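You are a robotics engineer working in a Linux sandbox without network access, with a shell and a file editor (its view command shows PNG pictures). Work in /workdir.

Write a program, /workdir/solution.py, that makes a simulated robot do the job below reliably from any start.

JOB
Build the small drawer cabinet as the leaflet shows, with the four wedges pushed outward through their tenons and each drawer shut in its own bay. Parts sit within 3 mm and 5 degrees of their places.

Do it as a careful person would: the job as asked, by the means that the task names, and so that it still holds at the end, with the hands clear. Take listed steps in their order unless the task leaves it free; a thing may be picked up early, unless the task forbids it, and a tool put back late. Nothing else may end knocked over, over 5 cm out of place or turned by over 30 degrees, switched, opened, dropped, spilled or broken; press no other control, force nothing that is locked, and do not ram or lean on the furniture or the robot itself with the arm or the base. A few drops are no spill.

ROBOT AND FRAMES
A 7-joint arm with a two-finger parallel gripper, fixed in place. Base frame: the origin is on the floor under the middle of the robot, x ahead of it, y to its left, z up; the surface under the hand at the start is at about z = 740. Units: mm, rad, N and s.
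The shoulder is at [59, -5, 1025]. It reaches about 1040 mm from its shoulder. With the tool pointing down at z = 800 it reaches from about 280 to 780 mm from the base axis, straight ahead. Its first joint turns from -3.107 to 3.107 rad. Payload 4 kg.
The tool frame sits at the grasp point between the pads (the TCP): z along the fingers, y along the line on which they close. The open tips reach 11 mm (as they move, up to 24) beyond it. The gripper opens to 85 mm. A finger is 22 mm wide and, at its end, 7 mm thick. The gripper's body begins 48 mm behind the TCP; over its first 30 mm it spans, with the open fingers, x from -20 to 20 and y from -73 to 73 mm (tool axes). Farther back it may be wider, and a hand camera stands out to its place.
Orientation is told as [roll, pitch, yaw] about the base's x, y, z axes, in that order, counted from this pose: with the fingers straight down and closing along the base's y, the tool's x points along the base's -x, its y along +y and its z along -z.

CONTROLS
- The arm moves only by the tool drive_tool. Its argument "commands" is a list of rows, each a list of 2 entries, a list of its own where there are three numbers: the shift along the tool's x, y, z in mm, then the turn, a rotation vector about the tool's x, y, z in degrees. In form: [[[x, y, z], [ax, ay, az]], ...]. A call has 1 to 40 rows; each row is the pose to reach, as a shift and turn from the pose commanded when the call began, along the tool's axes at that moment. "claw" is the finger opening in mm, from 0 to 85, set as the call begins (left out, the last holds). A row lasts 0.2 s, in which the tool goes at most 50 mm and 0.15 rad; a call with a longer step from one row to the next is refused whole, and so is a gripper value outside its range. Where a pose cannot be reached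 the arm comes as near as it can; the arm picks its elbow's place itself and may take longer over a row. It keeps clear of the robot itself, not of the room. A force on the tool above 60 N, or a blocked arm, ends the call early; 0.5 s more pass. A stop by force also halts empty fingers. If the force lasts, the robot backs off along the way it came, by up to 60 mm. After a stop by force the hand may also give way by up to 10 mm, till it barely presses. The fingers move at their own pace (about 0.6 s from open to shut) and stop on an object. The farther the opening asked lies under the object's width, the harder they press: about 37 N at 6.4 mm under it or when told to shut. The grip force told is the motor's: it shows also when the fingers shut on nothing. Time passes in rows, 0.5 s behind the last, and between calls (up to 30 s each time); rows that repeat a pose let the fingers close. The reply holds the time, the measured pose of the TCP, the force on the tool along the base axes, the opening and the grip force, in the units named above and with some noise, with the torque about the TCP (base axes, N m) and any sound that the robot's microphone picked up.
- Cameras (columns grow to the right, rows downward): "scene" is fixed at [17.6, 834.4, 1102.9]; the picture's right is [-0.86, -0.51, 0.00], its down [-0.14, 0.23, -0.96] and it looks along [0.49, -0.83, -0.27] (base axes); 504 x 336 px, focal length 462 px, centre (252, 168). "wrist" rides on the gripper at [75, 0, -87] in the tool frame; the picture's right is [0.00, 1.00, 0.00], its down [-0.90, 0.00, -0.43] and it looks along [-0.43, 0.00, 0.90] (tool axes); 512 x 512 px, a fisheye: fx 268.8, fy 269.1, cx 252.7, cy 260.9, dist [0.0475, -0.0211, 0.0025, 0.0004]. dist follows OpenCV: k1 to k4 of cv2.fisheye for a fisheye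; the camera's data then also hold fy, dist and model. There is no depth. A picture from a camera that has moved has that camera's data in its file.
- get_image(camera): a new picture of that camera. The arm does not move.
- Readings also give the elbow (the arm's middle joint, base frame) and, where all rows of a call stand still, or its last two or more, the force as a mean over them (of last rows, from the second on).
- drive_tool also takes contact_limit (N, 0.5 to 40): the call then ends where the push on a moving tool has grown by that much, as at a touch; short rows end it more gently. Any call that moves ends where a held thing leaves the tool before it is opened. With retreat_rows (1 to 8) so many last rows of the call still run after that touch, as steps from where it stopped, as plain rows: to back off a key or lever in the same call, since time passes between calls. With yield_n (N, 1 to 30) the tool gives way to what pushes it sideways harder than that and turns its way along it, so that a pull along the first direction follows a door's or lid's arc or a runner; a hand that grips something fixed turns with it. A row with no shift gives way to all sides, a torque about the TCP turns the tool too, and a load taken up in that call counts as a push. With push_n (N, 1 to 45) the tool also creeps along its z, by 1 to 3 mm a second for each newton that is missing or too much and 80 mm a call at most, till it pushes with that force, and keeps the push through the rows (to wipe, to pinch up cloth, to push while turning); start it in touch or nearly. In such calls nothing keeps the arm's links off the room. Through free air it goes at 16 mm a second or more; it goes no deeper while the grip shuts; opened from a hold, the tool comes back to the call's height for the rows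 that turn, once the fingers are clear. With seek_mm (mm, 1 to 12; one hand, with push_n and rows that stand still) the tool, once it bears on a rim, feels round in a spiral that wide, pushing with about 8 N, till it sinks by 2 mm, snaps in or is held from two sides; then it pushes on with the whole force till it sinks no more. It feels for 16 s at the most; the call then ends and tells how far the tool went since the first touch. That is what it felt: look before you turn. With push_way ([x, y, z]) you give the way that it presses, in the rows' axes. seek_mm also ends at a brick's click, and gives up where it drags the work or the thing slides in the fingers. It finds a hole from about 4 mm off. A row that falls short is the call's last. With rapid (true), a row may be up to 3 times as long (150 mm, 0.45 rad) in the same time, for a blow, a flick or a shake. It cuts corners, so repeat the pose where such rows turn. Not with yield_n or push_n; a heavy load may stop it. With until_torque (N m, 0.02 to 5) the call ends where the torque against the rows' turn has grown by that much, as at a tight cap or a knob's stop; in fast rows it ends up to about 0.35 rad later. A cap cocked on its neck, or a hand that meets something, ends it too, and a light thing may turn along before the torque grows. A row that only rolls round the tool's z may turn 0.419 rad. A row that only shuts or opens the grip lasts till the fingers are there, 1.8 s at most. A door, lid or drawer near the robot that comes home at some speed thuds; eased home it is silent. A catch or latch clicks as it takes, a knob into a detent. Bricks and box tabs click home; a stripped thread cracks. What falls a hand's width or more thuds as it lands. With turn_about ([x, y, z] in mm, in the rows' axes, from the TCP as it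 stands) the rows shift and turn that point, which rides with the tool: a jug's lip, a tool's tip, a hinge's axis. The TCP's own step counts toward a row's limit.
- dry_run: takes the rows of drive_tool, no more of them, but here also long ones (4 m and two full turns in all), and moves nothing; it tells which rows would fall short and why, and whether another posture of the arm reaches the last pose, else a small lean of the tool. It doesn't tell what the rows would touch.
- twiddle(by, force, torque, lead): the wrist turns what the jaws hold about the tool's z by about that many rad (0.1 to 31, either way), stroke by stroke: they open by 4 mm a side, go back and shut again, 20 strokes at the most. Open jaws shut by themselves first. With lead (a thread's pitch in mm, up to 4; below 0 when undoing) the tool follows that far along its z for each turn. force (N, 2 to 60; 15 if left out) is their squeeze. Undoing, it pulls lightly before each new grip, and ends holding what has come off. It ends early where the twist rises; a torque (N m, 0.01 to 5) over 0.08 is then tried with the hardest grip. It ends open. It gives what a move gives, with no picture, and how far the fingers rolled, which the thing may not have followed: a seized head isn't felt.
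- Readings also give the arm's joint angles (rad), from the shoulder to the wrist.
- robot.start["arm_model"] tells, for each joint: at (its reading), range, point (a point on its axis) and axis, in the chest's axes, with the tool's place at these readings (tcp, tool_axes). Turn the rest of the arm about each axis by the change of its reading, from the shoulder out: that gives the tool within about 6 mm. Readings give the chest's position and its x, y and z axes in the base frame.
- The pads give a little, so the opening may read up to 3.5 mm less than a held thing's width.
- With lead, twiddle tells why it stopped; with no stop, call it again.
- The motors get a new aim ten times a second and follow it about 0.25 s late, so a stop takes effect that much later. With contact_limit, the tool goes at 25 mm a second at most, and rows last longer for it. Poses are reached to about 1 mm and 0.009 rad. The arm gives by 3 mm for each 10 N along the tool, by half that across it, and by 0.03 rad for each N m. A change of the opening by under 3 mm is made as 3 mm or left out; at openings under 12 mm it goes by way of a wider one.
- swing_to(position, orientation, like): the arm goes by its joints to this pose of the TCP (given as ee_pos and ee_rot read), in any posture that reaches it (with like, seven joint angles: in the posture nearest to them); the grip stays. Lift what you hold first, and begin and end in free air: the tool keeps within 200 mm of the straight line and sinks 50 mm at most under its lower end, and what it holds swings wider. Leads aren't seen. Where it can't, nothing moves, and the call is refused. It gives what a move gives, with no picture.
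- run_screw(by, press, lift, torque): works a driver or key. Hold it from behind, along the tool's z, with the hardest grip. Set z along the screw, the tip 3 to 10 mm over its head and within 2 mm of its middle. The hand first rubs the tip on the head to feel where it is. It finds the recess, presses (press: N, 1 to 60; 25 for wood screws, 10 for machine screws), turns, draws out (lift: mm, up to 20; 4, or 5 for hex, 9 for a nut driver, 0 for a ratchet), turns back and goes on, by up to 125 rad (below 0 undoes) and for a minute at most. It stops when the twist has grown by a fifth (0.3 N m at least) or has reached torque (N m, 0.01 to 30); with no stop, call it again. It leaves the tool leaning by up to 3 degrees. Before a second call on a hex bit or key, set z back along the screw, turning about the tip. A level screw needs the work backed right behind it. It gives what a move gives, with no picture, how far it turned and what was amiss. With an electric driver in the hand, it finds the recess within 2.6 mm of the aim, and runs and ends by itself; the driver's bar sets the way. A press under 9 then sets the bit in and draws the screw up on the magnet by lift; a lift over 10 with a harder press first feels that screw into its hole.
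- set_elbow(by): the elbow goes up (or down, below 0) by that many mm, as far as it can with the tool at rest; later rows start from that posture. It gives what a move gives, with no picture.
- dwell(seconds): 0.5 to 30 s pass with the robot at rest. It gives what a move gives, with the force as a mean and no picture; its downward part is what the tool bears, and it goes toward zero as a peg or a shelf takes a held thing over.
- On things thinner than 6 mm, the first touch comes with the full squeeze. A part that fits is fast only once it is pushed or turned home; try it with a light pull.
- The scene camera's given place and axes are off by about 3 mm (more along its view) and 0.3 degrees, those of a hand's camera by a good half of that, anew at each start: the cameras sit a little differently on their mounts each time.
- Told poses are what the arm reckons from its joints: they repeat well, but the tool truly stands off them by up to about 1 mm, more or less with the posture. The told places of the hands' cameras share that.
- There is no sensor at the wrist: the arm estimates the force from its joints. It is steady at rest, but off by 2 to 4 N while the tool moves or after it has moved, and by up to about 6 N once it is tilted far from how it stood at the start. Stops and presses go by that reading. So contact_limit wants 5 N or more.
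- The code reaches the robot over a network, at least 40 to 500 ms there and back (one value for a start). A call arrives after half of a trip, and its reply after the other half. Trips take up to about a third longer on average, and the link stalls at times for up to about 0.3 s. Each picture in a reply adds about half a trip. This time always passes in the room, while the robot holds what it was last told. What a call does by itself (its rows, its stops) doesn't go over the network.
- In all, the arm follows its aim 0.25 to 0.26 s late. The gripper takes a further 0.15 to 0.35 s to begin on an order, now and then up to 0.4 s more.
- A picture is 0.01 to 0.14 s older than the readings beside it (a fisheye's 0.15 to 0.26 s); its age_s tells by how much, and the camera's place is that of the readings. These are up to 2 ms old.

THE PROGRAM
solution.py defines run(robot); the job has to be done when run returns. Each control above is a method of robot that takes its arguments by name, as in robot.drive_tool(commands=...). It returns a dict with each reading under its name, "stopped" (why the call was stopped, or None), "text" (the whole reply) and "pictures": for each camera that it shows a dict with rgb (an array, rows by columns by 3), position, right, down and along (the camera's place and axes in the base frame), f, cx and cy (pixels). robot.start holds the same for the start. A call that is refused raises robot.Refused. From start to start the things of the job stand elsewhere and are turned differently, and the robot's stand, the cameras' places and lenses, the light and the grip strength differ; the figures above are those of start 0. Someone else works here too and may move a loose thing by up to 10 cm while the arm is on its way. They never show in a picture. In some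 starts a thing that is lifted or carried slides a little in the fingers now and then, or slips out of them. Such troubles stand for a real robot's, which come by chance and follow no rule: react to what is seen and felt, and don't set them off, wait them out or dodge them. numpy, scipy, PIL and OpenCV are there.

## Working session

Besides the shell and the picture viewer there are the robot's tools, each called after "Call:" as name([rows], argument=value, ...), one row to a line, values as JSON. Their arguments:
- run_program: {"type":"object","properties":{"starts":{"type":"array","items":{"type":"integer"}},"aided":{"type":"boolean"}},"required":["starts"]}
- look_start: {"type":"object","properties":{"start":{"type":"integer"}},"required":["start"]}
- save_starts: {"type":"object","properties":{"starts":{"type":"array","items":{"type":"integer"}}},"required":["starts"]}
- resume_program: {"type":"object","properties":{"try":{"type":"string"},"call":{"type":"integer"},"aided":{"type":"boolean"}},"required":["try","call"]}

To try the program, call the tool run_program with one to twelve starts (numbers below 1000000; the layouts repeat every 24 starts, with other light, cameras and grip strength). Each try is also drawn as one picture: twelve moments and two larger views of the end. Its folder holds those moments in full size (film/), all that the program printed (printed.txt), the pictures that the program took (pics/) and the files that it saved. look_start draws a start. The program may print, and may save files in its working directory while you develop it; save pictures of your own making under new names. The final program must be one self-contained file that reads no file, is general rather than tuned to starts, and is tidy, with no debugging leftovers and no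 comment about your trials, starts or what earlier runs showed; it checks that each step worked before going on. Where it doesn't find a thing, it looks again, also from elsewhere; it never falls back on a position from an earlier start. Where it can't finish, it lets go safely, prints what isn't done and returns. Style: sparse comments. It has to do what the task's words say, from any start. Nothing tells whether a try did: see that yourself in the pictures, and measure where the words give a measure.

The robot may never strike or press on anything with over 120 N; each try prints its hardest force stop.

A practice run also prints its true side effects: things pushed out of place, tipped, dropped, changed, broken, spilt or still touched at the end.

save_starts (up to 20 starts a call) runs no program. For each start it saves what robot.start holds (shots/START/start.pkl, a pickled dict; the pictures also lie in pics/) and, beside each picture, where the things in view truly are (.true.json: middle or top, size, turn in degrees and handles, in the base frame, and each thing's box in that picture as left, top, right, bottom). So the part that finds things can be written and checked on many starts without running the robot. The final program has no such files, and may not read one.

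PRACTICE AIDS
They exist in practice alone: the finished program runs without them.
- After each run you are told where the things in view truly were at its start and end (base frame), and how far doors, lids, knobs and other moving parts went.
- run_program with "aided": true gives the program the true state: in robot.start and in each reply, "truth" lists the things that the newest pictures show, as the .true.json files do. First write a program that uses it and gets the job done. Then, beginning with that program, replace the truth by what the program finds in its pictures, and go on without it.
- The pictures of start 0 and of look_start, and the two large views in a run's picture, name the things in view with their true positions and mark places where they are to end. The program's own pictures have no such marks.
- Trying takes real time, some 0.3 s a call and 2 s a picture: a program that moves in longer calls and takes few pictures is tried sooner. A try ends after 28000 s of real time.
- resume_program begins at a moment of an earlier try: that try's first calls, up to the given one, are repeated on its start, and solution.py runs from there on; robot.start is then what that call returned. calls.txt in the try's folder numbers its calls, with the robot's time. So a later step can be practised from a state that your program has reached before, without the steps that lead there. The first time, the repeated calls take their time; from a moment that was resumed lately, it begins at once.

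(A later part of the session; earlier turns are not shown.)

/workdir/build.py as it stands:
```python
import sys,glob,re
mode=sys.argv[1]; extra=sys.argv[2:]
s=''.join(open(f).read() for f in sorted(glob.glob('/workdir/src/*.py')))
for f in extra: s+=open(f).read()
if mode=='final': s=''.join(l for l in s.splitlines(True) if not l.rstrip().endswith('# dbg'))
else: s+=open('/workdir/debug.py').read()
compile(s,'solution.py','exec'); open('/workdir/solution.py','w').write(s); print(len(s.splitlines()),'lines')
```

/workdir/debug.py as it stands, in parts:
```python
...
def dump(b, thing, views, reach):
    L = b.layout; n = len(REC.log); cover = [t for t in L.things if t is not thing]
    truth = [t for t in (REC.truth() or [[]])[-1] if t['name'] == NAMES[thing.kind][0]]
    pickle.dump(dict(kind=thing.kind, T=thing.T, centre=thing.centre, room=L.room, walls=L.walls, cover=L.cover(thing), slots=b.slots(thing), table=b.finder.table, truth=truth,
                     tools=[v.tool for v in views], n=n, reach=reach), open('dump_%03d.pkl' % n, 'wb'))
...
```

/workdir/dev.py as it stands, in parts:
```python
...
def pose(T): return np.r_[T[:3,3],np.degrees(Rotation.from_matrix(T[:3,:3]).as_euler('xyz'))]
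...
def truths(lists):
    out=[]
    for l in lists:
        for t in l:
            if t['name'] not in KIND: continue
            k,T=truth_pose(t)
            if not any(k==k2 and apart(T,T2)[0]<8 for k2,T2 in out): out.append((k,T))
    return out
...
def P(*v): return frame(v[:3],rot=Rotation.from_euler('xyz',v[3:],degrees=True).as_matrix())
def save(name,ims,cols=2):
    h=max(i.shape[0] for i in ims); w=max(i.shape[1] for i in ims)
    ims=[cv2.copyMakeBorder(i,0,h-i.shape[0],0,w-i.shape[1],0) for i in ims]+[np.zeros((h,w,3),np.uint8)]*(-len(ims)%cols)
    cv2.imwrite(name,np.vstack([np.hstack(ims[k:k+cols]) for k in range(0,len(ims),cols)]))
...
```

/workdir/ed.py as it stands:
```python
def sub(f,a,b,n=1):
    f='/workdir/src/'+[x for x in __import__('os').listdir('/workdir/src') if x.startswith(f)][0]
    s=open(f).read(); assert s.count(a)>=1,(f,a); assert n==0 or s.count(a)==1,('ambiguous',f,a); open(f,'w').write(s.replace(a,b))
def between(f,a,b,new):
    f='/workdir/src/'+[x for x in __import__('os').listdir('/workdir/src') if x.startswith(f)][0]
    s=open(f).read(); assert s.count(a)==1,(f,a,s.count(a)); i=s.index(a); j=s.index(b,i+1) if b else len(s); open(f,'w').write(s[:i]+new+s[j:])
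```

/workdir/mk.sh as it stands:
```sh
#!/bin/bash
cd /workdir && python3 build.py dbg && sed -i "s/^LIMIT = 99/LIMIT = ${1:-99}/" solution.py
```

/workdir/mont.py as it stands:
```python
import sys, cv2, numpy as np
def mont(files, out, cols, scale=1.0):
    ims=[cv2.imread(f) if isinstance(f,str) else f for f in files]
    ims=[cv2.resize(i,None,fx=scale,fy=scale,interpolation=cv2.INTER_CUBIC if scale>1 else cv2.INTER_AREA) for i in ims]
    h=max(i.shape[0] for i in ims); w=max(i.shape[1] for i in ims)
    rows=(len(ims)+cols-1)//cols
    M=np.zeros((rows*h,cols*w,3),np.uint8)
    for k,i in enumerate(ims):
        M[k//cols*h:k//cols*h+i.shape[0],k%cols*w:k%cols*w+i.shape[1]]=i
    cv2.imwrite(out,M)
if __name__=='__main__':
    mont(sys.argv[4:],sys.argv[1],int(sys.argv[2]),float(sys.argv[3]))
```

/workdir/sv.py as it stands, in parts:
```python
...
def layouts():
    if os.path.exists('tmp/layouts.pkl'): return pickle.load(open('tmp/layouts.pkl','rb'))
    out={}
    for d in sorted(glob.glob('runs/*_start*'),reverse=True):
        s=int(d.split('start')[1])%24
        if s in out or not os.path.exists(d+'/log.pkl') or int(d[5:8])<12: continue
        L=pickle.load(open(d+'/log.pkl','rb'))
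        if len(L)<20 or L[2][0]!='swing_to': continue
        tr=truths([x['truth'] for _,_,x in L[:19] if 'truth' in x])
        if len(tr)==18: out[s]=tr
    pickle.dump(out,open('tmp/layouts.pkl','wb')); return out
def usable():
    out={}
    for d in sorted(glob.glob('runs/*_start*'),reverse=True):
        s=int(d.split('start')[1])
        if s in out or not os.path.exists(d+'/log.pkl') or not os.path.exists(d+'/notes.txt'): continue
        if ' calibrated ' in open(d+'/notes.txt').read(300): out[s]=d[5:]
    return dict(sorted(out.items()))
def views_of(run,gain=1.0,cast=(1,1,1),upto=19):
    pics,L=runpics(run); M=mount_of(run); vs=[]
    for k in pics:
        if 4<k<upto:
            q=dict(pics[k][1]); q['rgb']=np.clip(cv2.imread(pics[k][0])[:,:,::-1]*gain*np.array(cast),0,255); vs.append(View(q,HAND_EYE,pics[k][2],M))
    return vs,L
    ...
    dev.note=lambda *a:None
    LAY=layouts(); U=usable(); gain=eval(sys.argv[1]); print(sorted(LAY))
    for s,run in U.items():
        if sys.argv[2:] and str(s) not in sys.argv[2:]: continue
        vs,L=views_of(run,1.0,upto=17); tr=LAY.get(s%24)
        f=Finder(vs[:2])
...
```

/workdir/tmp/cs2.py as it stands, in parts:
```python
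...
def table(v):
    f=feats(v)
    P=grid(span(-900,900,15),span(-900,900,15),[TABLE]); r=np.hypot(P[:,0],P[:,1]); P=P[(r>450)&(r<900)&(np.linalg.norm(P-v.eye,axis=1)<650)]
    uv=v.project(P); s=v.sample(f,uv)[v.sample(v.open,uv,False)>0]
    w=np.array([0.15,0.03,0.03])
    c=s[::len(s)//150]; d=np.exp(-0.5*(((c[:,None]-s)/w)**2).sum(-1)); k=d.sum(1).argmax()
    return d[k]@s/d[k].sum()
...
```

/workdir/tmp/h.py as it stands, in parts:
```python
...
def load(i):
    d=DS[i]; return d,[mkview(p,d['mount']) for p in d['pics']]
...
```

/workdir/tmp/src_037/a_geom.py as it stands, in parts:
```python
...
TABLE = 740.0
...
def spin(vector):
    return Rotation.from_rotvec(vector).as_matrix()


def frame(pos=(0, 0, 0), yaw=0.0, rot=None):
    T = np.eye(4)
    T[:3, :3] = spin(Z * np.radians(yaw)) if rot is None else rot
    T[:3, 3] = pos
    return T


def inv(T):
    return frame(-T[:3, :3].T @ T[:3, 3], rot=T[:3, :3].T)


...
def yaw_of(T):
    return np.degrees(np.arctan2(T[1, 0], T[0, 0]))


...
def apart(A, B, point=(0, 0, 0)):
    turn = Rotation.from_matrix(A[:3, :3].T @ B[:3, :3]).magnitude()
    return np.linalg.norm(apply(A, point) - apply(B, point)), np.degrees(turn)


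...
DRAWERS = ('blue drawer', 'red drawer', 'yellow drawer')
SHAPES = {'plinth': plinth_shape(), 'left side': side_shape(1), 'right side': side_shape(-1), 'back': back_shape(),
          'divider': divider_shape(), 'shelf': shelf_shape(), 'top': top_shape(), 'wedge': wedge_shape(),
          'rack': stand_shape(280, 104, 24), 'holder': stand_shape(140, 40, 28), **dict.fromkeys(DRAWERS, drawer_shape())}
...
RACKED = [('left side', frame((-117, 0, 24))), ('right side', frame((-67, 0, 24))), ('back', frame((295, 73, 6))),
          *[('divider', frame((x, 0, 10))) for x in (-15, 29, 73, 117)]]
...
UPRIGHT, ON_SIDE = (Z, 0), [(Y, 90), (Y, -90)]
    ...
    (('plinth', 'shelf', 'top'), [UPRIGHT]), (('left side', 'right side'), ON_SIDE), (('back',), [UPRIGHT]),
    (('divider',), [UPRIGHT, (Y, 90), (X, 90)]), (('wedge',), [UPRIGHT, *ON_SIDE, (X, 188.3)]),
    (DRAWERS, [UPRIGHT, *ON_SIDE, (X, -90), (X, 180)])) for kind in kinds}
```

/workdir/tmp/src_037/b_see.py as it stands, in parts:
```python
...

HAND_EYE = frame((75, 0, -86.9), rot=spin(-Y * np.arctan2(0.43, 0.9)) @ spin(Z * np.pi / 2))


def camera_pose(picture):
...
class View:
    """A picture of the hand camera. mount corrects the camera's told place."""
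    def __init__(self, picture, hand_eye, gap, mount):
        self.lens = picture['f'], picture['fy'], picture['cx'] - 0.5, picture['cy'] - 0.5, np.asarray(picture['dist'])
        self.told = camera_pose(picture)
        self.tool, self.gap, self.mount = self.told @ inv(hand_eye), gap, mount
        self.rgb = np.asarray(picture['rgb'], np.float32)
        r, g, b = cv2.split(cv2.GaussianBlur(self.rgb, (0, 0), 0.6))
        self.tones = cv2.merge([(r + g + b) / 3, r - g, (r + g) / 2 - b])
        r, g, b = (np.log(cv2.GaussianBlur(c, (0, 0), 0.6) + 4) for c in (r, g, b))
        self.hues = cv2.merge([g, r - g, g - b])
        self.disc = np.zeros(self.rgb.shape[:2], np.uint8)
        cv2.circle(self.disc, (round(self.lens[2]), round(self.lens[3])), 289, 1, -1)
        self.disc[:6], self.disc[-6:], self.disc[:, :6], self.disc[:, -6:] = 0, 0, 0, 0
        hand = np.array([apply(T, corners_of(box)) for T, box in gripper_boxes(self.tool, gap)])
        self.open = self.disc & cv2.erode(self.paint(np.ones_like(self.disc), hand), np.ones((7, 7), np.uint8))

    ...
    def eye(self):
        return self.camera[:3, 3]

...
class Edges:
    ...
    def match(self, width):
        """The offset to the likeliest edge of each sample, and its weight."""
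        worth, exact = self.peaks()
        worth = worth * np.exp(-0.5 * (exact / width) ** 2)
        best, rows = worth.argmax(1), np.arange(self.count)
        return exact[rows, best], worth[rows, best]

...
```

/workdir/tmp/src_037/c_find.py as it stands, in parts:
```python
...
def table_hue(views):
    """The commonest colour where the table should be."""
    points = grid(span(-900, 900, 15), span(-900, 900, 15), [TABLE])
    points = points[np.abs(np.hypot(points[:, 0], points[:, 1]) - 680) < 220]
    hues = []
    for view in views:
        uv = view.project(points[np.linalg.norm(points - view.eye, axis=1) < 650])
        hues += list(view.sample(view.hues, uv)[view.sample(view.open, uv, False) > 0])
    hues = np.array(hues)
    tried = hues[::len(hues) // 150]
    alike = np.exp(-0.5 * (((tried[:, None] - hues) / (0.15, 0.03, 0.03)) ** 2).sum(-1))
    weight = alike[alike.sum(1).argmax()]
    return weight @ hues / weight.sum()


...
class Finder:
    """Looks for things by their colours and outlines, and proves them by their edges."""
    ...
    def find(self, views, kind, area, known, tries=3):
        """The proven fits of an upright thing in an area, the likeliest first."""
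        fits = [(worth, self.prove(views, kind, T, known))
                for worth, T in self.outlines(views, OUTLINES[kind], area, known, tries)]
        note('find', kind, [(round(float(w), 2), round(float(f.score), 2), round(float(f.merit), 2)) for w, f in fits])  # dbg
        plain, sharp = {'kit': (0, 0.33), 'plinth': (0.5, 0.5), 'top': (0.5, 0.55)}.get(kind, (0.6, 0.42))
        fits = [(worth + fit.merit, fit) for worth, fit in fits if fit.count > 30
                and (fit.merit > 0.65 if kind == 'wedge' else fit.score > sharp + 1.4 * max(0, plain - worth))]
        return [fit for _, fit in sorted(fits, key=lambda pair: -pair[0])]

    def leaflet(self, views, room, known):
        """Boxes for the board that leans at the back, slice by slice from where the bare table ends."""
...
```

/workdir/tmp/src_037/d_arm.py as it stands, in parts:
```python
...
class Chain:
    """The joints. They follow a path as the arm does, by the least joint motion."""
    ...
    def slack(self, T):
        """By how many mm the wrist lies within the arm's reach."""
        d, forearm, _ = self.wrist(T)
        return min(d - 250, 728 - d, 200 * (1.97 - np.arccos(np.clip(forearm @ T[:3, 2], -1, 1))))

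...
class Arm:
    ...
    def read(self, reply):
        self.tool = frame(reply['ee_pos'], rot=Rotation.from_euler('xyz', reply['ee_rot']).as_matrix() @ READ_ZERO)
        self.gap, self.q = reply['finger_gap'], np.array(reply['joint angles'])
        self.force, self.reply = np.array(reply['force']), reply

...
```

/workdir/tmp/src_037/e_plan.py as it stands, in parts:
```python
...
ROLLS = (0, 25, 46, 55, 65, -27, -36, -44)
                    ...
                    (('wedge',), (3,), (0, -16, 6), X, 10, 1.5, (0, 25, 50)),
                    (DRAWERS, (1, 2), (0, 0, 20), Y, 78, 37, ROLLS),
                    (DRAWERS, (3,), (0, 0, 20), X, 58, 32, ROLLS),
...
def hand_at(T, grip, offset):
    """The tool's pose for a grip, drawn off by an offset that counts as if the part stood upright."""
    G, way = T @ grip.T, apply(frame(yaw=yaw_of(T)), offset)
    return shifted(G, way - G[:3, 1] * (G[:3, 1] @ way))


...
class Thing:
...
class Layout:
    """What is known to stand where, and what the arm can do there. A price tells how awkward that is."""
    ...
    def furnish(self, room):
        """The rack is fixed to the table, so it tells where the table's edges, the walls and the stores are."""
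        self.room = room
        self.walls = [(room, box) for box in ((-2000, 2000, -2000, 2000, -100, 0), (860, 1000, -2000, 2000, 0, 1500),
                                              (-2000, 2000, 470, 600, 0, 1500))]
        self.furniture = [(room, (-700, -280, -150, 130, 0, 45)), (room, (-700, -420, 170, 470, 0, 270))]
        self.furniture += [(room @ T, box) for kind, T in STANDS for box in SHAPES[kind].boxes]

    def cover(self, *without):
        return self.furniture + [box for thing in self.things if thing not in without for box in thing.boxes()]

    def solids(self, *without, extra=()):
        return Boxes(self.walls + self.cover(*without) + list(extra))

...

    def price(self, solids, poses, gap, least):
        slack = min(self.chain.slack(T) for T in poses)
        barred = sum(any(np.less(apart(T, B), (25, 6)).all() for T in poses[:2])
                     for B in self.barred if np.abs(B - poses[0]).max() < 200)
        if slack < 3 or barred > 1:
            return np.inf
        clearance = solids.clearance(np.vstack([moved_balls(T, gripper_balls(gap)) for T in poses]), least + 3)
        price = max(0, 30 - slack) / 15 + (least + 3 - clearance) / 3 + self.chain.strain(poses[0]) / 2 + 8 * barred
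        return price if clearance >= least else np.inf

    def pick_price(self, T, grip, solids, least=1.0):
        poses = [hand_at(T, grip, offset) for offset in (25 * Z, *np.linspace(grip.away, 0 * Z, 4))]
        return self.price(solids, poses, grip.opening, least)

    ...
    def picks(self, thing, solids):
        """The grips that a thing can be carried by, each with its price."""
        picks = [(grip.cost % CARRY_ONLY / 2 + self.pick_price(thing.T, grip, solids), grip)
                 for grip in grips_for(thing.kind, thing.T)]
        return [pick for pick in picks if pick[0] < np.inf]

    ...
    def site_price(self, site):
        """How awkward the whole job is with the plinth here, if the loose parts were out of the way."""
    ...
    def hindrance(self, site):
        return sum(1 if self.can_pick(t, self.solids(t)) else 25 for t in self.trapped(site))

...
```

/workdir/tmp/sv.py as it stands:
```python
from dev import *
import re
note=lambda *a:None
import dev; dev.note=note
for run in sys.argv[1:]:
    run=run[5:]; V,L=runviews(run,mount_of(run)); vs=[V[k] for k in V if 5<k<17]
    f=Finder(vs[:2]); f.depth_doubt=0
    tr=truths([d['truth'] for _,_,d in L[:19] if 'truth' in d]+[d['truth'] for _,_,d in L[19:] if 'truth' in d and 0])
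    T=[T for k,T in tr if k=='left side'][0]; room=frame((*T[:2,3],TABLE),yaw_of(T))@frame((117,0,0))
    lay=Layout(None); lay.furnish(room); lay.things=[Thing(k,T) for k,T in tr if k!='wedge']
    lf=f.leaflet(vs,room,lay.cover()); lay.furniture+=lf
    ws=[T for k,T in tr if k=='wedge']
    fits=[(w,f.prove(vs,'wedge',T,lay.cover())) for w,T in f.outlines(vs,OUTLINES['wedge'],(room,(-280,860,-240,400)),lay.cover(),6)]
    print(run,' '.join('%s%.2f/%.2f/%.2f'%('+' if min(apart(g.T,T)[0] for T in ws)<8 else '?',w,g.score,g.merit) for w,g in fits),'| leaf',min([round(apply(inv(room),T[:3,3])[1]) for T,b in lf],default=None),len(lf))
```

```bash
cd /workdir && rm tmp/layouts.pkl && ./r - <<'E'
s=open('sv.py').read()
a=s.index("    out={}\n    for d in sorted(glob.glob('runs/*_start*'),reverse=True):\n        s=int(d.split('start')[1])%24"); b=s.index("    pickle.dump(out")
s=s[:a]+'''    lists={s:[] for s in range(24)}
    for d in sorted(glob.glob('runs/*_start*'),reverse=True):
        s=int(d.split('start')[1])%24
        if not os.path.exists(d+'/log.pkl') or not os.path.exists(d+'/notes.txt') or ' calibrated ' not in open(d+'/notes.txt').read(300): continue
        lists[s]+=[x['truth'] for _,_,x in pickle.load(open(d+'/log.pkl','rb'))[:18] if 'truth' in x]
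    for f in glob.glob('shots/*/**/*.true.json',recursive=True):
        j=json.load(open(f)); lists[int(f.split('/')[1])%24].append(j if isinstance(j,list) else j['things'])
    out={s:truths(l) for s,l in lists.items()}
'''+s[b:]
s=s.replace("print(sorted(LAY))","print({s:len(t) for s,t in LAY.items()})")
open('sv.py','w').write(s)
E
./r sv.py 1.0
```

```text
{0: 17, 1: 16, 2: 17, 3: 18, 4: 17, 5: 18, 6: 17, 7: 17, 8: 16, 9: 16, 10: 16, 11: 17, 12: 19, 13: 18, 14: 16, 15: 16, 16: 16, 17: 17, 18: 17, 19: 16, 20: 17, 21: 16, 22: 16, 23: 16}
0 [ 4.84 -0.03  0.08] [170. 156. 108.] [0.23 0.11 0.26]
1 [ 4.65 -0.07  0.08] [168. 162. 111.] [0.46 0.12 0.27]
2 [ 4.49 -0.02  0.09] [169. 151. 101.] [0.55 0.12 0.3 ]
3 [ 5.12 -0.    0.12] [248. 225. 147.] [0.32 0.1  0.28]
4 [ 4.94 -0.04  0.05] [217. 200. 142.] [0.37 0.12 0.29]
5 [ 5.07 -0.06  0.09] [230. 216. 149.] [0.33 0.11 0.28]
6 [ 4.51 -0.06  0.11] [146. 137.  86.] [0.44 0.12 0.33]
7 [ 4.84 -0.04  0.05] [242. 225. 160.] [0.59 0.11 0.27]
8 [ 4.84 -0.06  0.06] [189. 176. 121.] [0.36 0.13 0.3 ]
9 [ 4.66 -0.09  0.05] [180. 172. 119.] [0.5  0.14 0.31]
10 [ 4.88 -0.07  0.07] [203. 193. 134.] [0.4  0.12 0.29]
11 [ 4.65 -0.01  0.16] [182. 163.  99.] [0.47 0.11 0.32]
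12 [ 4.86 -0.07  0.06] [204. 194. 139.] [0.43 0.11 0.27]
13 [4.76 0.01 0.1 ] [199. 175. 115.] [0.43 0.12 0.3 ]
14 [ 4.9  -0.07  0.09] [208. 198. 133.] [0.41 0.12 0.3 ]
15 [ 4.59 -0.02  0.09] [161. 148.  97.] [0.43 0.11 0.32]
16 [ 5.07 -0.03  0.06] [237. 218. 153.] [0.33 0.12 0.29]
17 [ 4.92 -0.08  0.05] [190. 183. 127.] [0.3  0.11 0.29]
18 [ 4.82 -0.02  0.15] [157. 145.  93.] [0.19 0.1  0.28]
19 [ 4.75 -0.06  0.03] [196. 183. 133.] [0.48 0.12 0.28]
20 [ 4.81 -0.01  0.05] [211. 187. 130.] [0.45 0.12 0.31]
21 [4.7  0.01 0.13] [190. 166. 105.] [0.43 0.12 0.3 ]
22 [ 4.61 -0.03  0.13] [180. 164. 103.] [0.51 0.12 0.31]
23 [ 4.94 -0.08  0.08] [196. 191. 129.] [0.34 0.11 0.3 ]
38 [ 5.18 -0.04  0.04] [254. 254. 187.] [0.38 0.04 0.25]
39 [ 4.77 -0.05  0.08] [193. 181. 122.] [0.45 0.12 0.28]
40 [ 5.04 -0.03  0.03] [241. 222. 161.] [0.38 0.11 0.29]
41 [ 4.7  -0.05  0.11] [184. 170. 109.] [0.45 0.12 0.31]
42 [4.7  0.03 0.12] [179. 155.  98.] [0.37 0.12 0.31]
43 [4.77 0.04 0.12] [158. 138.  88.] [0.18 0.1  0.3 ]
44 [ 4.62 -0.02  0.08] [183. 165. 108.] [0.51 0.13 0.32]
45 [ 4.7  -0.09  0.08] [186. 180. 119.] [0.52 0.12 0.31]
46 [ 4.62 -0.01  0.09] [164. 145.  94.] [0.38 0.13 0.32]
47 [ 4.74 -0.06  0.02] [182. 169. 118.] [0.41 0.13 0.31]
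```

```bash
cd /workdir && ./r - <<'E'
from ed import *
sub('b', """        self.hues = cv2.merge([g, r - g, g - b])
""", """        # what is overexposed counts as pale wood
        self.hues = cv2.merge([g, r - g, np.where(g > np.log(252), np.maximum(g - b, 0.33), g - b)])
""")
sub('c', """        fits = [(worth + fit.merit, fit) for worth, fit in fits if fit.count > 30
""", """        fits = [(worth / 2 + fit.merit, fit) for worth, fit in fits if fit.count > 30 and abs(fit.T - area[0])[2, 3] < 7
""")
s=open('sv.py').read()
s=s[:s.index("        vs,L=views_of(run,1.0,upto=17)")]+'''        vs,L=views_of(run,1.0,upto=17); tr=LAY[s%24]
        if gain: vs,L=views_of(run,np.exp(gain-Finder(vs[:2]).table[0]),upto=17)
        f=Finder(vs[:2]); out=[]
        T=[T for k,T in tr if k=='left side'][0]; room=frame((*T[:2,3],TABLE),yaw_of(T))@frame((117,0,0))
        kit=f.find(vs[:2],'kit',(frame((0,0,TABLE)),(-400,1000,-800,1000)),[],8)
        if not kit or apart(kit[0].T,room)[0]>8: out.append(('kit',kit and pose(inv(room)@kit[0].T).round()))
        lay=Layout(None); lay.furnish(room); lay.things=[Thing(k,room@T,racked=True) for k,T in RACKED]
        for kind,need in (('plinth',1),('top',1),('shelf',2),*[(d,1) for d in DRAWERS],('wedge',4)):
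            fits=f.find(vs,kind,(room,(-280,860,-240,400)),lay.cover(),2*need+1)[:need]; f.depth_doubt=0
            true=[T for k,T in tr if k==kind]
            bad=[x for x in fits if len(true)==need and min(apart(T,x.T)[0] for T in true)>12]
            if bad or len(fits)<need: out.append((kind,need-len(fits),[(round(float(x.merit),2),pose(inv(room)@x.T).round()[:2].tolist()) for x in bad]))
            lay.things+=[Thing(kind,x.T) for x in fits]
        if out: print(s,out,flush=True)
'''
s=s.replace("; print({s:len(t) for s,t in LAY.items()})","")
open('sv.py','w').write(s)
E
(./r sv.py 0 > tmp/sv0.txt 2>&1 &  ./r sv.py 5.3 > tmp/sv1.txt 2>&1; wait); tail -30 tmp/sv0.txt tmp/sv1.txt
```

```text
tail: option used in invalid context -- 3
```

```bash
cd /workdir && for f in tmp/sv0.txt tmp/sv1.txt; do echo $f; cut -c1-200 $f; done
```

```text
tmp/sv0.txt
7 [('wedge', 1, [])]
15 [('yellow drawer', 1, []), ('wedge', 1, [])]
39 [('yellow drawer', 1, []), ('wedge', 1, [])]
tmp/sv1.txt
2 [('kit', array([ 8., -1., -2.,  0.,  0.,  0.]))]
7 [('wedge', 1, [])]
9 [('kit', []), ('plinth', 1, []), ('top', 1, []), ('shelf', 2, []), ('blue drawer', 1, []), ('yellow drawer', 1, []), ('wedge', 2, [])]
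15 [('yellow drawer', 1, []), ('wedge', 1, [])]
39 [('yellow drawer', 1, []), ('wedge', 1, [])]
44 [('plinth', 1, []), ('top', 1, [])]
```

```bash
cd /workdir && (./r sv.py 4.1 > tmp/sv0.txt 2>&1 &  ./r sv.py 5.15 > tmp/sv1.txt 2>&1; wait); for f in tmp/sv0.txt tmp/sv1.txt; do echo $f; cut -c1-200 $f; done; ./r - <<'E'
from sv import *
U=usable()
for s in (9,44):
    vs,L=views_of(U[s],1.0,upto=17); t0=Finder(vs[:2]).table
    vs,L=views_of(U[s],np.exp(5.3-t0[0]),upto=17); f=Finder(vs[:2]); print(t0,f.table)
E
```

```text
tmp/sv0.txt
3 [('kit', array([10.,  1., -3.,  0.,  0.,  0.]))]
7 [('wedge', 1, [])]
15 [('yellow drawer', 1, []), ('wedge', 1, [])]
18 [('wedge', 1, [])]
38 [('shelf', 2, [])]
39 [('yellow drawer', 1, []), ('wedge', 1, [])]
tmp/sv1.txt
3 [('kit', array([10.,  1., -3.,  0.,  0.,  0.]))]
7 [('wedge', 1, [])]
15 [('yellow drawer', 1, []), ('wedge', 1, [])]
39 [('yellow drawer', 1, []), ('wedge', 1, [])]
[ 4.66 -0.09  0.05] [ 5.55 -0.    0.33]
[ 4.62 -0.02  0.08] [ 5.28 -0.02  0.09]
```

```bash
cd /workdir && ./r - <<'E'
from ed import *
sub('c', """    hues = np.array(hues)
""", """    hues = np.array([hue for hue in hues if hue[0] < CLIPPED])
""")
sub('b', "np.where(g > np.log(252),", "np.where(g > CLIPPED,")
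sub('b', """@ spin(Z * np.pi / 2))
""", """@ spin(Z * np.pi / 2))
CLIPPED = np.log(252)
""")
sub('a', "(('wedge',), [UPRIGHT, *ON_SIDE, (X, 188.3)]),\n    (DRAWERS,", "\n    (('wedge',), [UPRIGHT, *ON_SIDE, (X, 188.3), (X, 90), (X, -90)]),\n    (DRAWERS,")
sub('a', "(X, 90)]), \n", "(X, 90)]),\n")
sub('e', """                    (DRAWERS, (1, 2), (0, 0, 20), Y, 78""", """                    (('wedge',), (4, 5), (0, 0, 8), X, 10, 22, ROLLS),
                    (DRAWERS, (1, 2), (0, 0, 20), Y, 78""")
sub('e', "        if slack < 3 or barred > 1:", "        if slack < spare or barred > 1:")
sub('e', "    def price(self, solids, poses, gap, least):", "    def price(self, solids, poses, gap, least, spare=3.0):")
sub('e', "        return self.price(solids, poses, grip.opening, least)", "        return self.price(solids, poses, grip.opening, least, least - 0.5)")
E
./r - <<'E'
import glob,re,collections
C=collections.Counter(); n=0; ex=collections.defaultdict(list)
for f in sorted(glob.glob('/workdir/runs/*/notes.txt')):
    run=f.split('/')[-2]
    if int(run[:3])<14: continue
    kind=None; t=open(f).read(); n+=t.count('] gripped ')
    for l in t.splitlines():
        m=re.match(r'\[(\d+) \d+\] gripped (.*) gap',l)
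        if m: kind=m.group(2).split()[-1]; C[kind,'n']+=1
        if 'left the tool' in l and 'test:' not in l: C[kind,'slip']+=1; ex[kind].append(run+':'+l.split()[0][1:])
for k in sorted({k for k,_ in C},key=str): print(k,C[k,'n'],C[k,'slip'],ex[k][:14])
E
```

```text
back 97 0 []
divider 312 2 ['016_start6:134', '024_start22:111']
drawer 155 1 ['030_start3:530']
plinth 55 2 ['027_start4:29', '030_start8:31']
shelf 137 4 ['022_start6:165', '024_start21:172', '037_start2:256', '038_start47:254']
side 182 0 []
top 69 2 ['027_start6:271', '030_start6:290']
wedge 326 5 ['022_start8:28', '023_start23:47', '030_start6:370', '030_start6:417', '038_start45:54']
```

```bash
cd /workdir && cat > mc.py <<'E'
from sv import *
import re
dev.note=lambda *a:None
U=usable(); LAY=layouts(); rng=np.random.default_rng(int(sys.argv[1]))
def build(run,s):
    L=pickle.load(open(f'runs/{run}/log.pkl','rb'))
    lay=Layout(Chain(L[0][2])); T=[T for k,T in LAY[s%24] if k=='left side'][0]
    room=frame((*T[:2,3],TABLE),-45)@frame((117,0,0))@frame((rng.normal(),1.5,0),rng.normal()*0.15); lay.furnish(room)
    things=[]
    for l in open(f'runs/{run}/notes.txt'):
        m=re.match(r'\[\d+ \d+\] ([a-z ]+) \[([^\]]*)\]',l)
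        if m and m.group(1) in SHAPES and len(things)<18:
            T=P(*map(float,m.group(2).split())); racked=len(things)<7
            things.append(Thing(m.group(1),room@T@(frame() if racked else frame((*rng.normal(size=2)*1.2,0),rng.normal()*0.4)),racked=racked))
    lay.things=things; lay.cabinet=things[7]
    vs,_=views_of(run,upto=17); f=Finder(vs[:2]); lay.furniture+=f.leaflet(vs,room,lay.cover()); return lay
for s in range(int(sys.argv[1])%2,24,2):
    lay=build(U[s],s); t=time.time(); p=lay.cabinet
    here=lay.site_price(p.T)+lay.hindrance(p.T); best=(here,p.T) if here<14 else lay.site()
    site=best[1]; low=[]
    for th in lay.things:
        if th is p: continue
        pk=lay.picks(th,lay.solids(th))
        sl=max((min(lay.chain.slack(hand_at(th.T,g,o)) for o in (25*Z,g.away,0*Z)) for _,g in pk),default=-99)
        if sl<8: low.append((th.kind,round(sl,1)))
    print(s,round(here,1),round(best[0],1),site is not None and pose(inv(lay.room)@site).round()[[0,1,5]],'%.0fs'%(time.time()-t),low,flush=True)
E
(./r mc.py 0 > tmp/mc0.txt 2>&1 & ./r mc.py 1 > tmp/mc1.txt 2>&1; wait); cat tmp/mc0.txt tmp/mc1.txt | sed 's/np.float64//g'
```

```text
0 inf inf False 1s [('back', -99), ('divider', -99), ('top', -99), ('shelf', -99), ('shelf', -99)]
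2 15.9 11.4 [295. -51.  20.] 9s [('divider', -99)]
4 inf 12.8 [260. -97.  20.] 11s [('back', (5.8)), ('divider', -99), ('wedge', -99)]
6 13.3 13.3 [324. -56.   7.] 2s [('divider', -99)]
8 14.8 10.1 [318. -46.  20.] 7s [('divider', -99)]
10 12.4 12.4 [289. -49.   3.] 2s [('divider', -99)]
12 inf 10.7 [301. -71.  30.] 10s [('divider', -99)]
14 15.5 12.6 [286. -43.  10.] 6s [('divider', -99)]
16 16.9 13.7 [293. -82.  20.] 14s [('back', (4.9)), ('divider', -99), ('yellow drawer', (2.3))]
18 11.0 11.0 [300. -21.   1.] 2s [('divider', -99)]
20 15.1 11.1 [319. -42.  20.] 7s [('divider', -99)]
22 14.5 10.4 [314. -46.  20.] 8s [('divider', -99)]
1 12.5 12.5 [313. -51.   1.] 2s [('divider', -99)]
3 inf 10.9 [323. -29.  10.] 4s [('divider', -99)]
5 18.9 11.3 [304. -39.  10.] 13s [('divider', -99), ('wedge', -99)]
7 6.7 6.7 [ 308.  -92. -174.] 2s [('divider', -99)]
9 16.3 16.0 [301. -65.  30.] 20s [('divider', -99)]
11 16.7 11.1 [328. -30.  20.] 7s [('divider', -99), ('yellow drawer', -99), ('wedge', -99)]
13 17.1 12.7 [312. -39.  20.] 11s [('divider', -99)]
15 11.4 11.4 [312. -38.   3.] 2s [('divider', -99)]
17 15.2 11.1 [338. -67.  20.] 23s [('divider', -99), ('wedge', -99)]
19 17.2 17.7 [325. -53.  20.] 25s [('back', (2.5)), ('divider', -99)]
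21 15.3 15.4 [296. -51.   0.] 6s [('back', (6.8)), ('divider', -99)]
23 inf 12.3 [ 298. -100.   30.] 18s [('back', (4.8)), ('divider', -99), ('top', (2.8))]
```

```bash
cd /workdir && cat > light.py <<'E'
from dev import *
rows=[]
for f in sorted(glob.glob('shots/*/start.pkl')):
    s=int(f.split('/')[1]); d=pickle.load(open(f,'rb')); p=d['pictures']['wrist']; im=np.asarray(p['rgb'],np.float32)
    ch=Chain(d); R=np.eye(4); v=View(p,HAND_EYE,85,R)
    g=im[...,1]; m=v.open>0
    hand=g[430:500,200:310]; noise=np.std(hand-cv2.GaussianBlur(hand,(0,0),1.5))
    gr=np.hypot(cv2.Sobel(g,-1,1,0),cv2.Sobel(g,-1,0,1)); gb=cv2.GaussianBlur(g,(0,0),1.5); gr2=np.hypot(cv2.Sobel(gb,-1,1,0),cv2.Sobel(gb,-1,0,1))
    top=gr2>np.percentile(gr2[m],97); top&=m
    rows.append((s,np.median(g[m]),(g[m]>250).mean()*100,noise,gr[top].mean()/gr2[top].mean(),*np.median(v.hues[m],0)[1:]))
A=np.array(rows); np.save('tmp/light.npy',A)
for k,n in enumerate(['median','clipped','noise','sharp','red','yellow'],1):
    o=A[np.argsort(A[:,k])]; print(n,'low',[(int(r[0]),round(float(r[k]),2)) for r in o[:4]],'mid',round(np.median(A[:,k]),2),'high',[(int(r[0]),round(float(r[k]),2)) for r in o[-5:]])
print(A[A[:,0]==38])
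E
./r light.py
```

```text
median low [(127, 80.0), (18, 82.0), (126, 85.0), (141, 87.0)] mid 112.0 high [(145, 144.0), (157, 144.0), (146, 149.0), (120, 151.0), (116, 163.0)]
clipped low [(0, 0.0), (1, 0.0), (100, 0.0), (104, 0.0)] mid 0.0 high [(131, 4.63), (5, 5.7), (146, 7.03), (145, 7.71), (116, 13.79)]
noise low [(105, 0.85), (0, 0.87), (114, 0.88), (7, 0.93)] mid 1.71 high [(149, 5.47), (144, 5.95), (120, 6.19), (142, 6.21), (128, 6.71)]
sharp low [(138, 1.35), (122, 1.36), (104, 1.36), (150, 1.38)] mid 1.53 high [(120, 1.69), (132, 1.69), (0, 1.74), (127, 1.75), (116, 1.76)]
red low [(159, -0.01), (125, -0.0), (17, 0.01), (109, 0.01)] mid 0.05 high [(16, 0.11), (115, 0.12), (133, 0.12), (156, 0.12), (13, 0.13)]
yellow low [(114, 0.08), (7, 0.09), (123, 0.09), (151, 0.09)] mid 0.21 high [(10, 0.31), (104, 0.32), (141, 0.33), (147, 0.34), (11, 0.36)]
[]
```

Call:
save_starts(starts=[38,200,201,202,203,204,205,206,207,208,209,210,211,212,213,214,215,216,217,218])

```text
shots/38: start.pkl, pics/000_scene.true.json, pics/000_wrist.true.json
shots/200: start.pkl, pics/000_scene.true.json, pics/000_wrist.true.json
shots/201: start.pkl, pics/000_scene.true.json, pics/000_wrist.true.json
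shots/202: start.pkl, pics/000_scene.true.json, pics/000_wrist.true.json
shots/203: start.pkl, pics/000_scene.true.json, pics/000_wrist.true.json
shots/204: start.pkl, pics/000_scene.true.json, pics/000_wrist.true.json
shots/205: start.pkl, pics/000_scene.true.json, pics/000_wrist.true.json
shots/206: start.pkl, pics/000_scene.true.json, pics/000_wrist.true.json
shots/207: start.pkl, pics/000_scene.true.json, pics/000_wrist.true.json
shots/208: start.pkl, pics/000_scene.true.json, pics/000_wrist.true.json
shots/209: start.pkl, pics/000_scene.true.json, pics/000_wrist.true.json
shots/210: start.pkl, pics/000_scene.true.json, pics/000_wrist.true.json
shots/211: start.pkl, pics/000_scene.true.json, pics/000_wrist.true.json
shots/212: start.pkl, pics/000_scene.true.json, pics/000_wrist.true.json
shots/213: start.pkl, pics/000_scene.true.json, pics/000_wrist.true.json
shots/214: start.pkl, pics/000_scene.true.json, pics/000_wrist.true.json
shots/215: start.pkl, pics/000_scene.true.json, pics/000_wrist.true.json
shots/216: start.pkl, pics/000_scene.true.json, pics/000_wrist.true.json
shots/217: start.pkl, pics/000_scene.true.json, pics/000_wrist.true.json
shots/218: start.pkl, pics/000_scene.true.json, pics/000_wrist.true.json
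```

```bash
cd /workdir && ./r light.py && ./mk.sh && diff -r src tmp/src_037 | grep -c '^<' && grep -n "CLIPPED\|spare\|(4, 5)" src/*.py | cut -c1-160
```

```text
median low [(127, 80.0), (215, 80.0), (18, 82.0), (126, 85.0)] mid 112.0 high [(145, 144.0), (146, 149.0), (120, 151.0), (116, 163.0), (38, 186.0)]
clipped low [(0, 0.0), (1, 0.0), (100, 0.0), (104, 0.0)] mid 0.0 high [(5, 5.7), (38, 6.77), (146, 7.03), (145, 7.71), (116, 13.79)]
noise low [(218, 0.82), (105, 0.85), (0, 0.87), (114, 0.88)] mid 1.71 high [(149, 5.47), (144, 5.95), (120, 6.19), (142, 6.21), (128, 6.71)]
sharp low [(213, 1.34), (138, 1.35), (122, 1.36), (104, 1.36)] mid 1.54 high [(120, 1.69), (132, 1.69), (0, 1.74), (127, 1.75), (116, 1.76)]
red low [(159, -0.01), (125, -0.0), (216, -0.0), (207, 0.0)] mid 0.06 high [(115, 0.12), (133, 0.12), (156, 0.12), (13, 0.13), (209, 0.16)]
yellow low [(114, 0.08), (7, 0.09), (123, 0.09), (151, 0.09)] mid 0.21 high [(104, 0.32), (141, 0.33), (147, 0.34), (218, 0.36), (11, 0.36)]
[[ 38.   186.     6.77   2.32   1.6    0.04   0.15]]
2768 lines
14
src/b_see.py:6:CLIPPED = np.log(252)
src/b_see.py:26:        self.hues = cv2.merge([g, r - g, np.where(g > CLIPPED, np.maximum(g - b, 0.33), g - b)])
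src/c_find.py:13:    hues = np.array([hue for hue in hues if hue[0] < CLIPPED])
src/c_find.py:279:            spare = np.linalg.norm(b - a) - length
src/c_find.py:280:            slides = np.linspace(-spare / 2, spare / 2, min(4, int(spare / 5)) + 1) if spare > 5 else [0]
src/c_find.py:281:            for slide in slides if -9 < spare < 1.5 * length + 10 else ():
src/e_plan.py:83:                    (('wedge',), (4, 5), (0, 0, 8), X, 10, 22, ROLLS),
src/e_plan.py:210:        """The solids round a thing when its turn comes, with some room to spare round the cabinet."""
src/e_plan.py:227:    def price(self, solids, poses, gap, least, spare=3.0):
src/e_plan.py:231:        if slack < spare or barred > 1:
```

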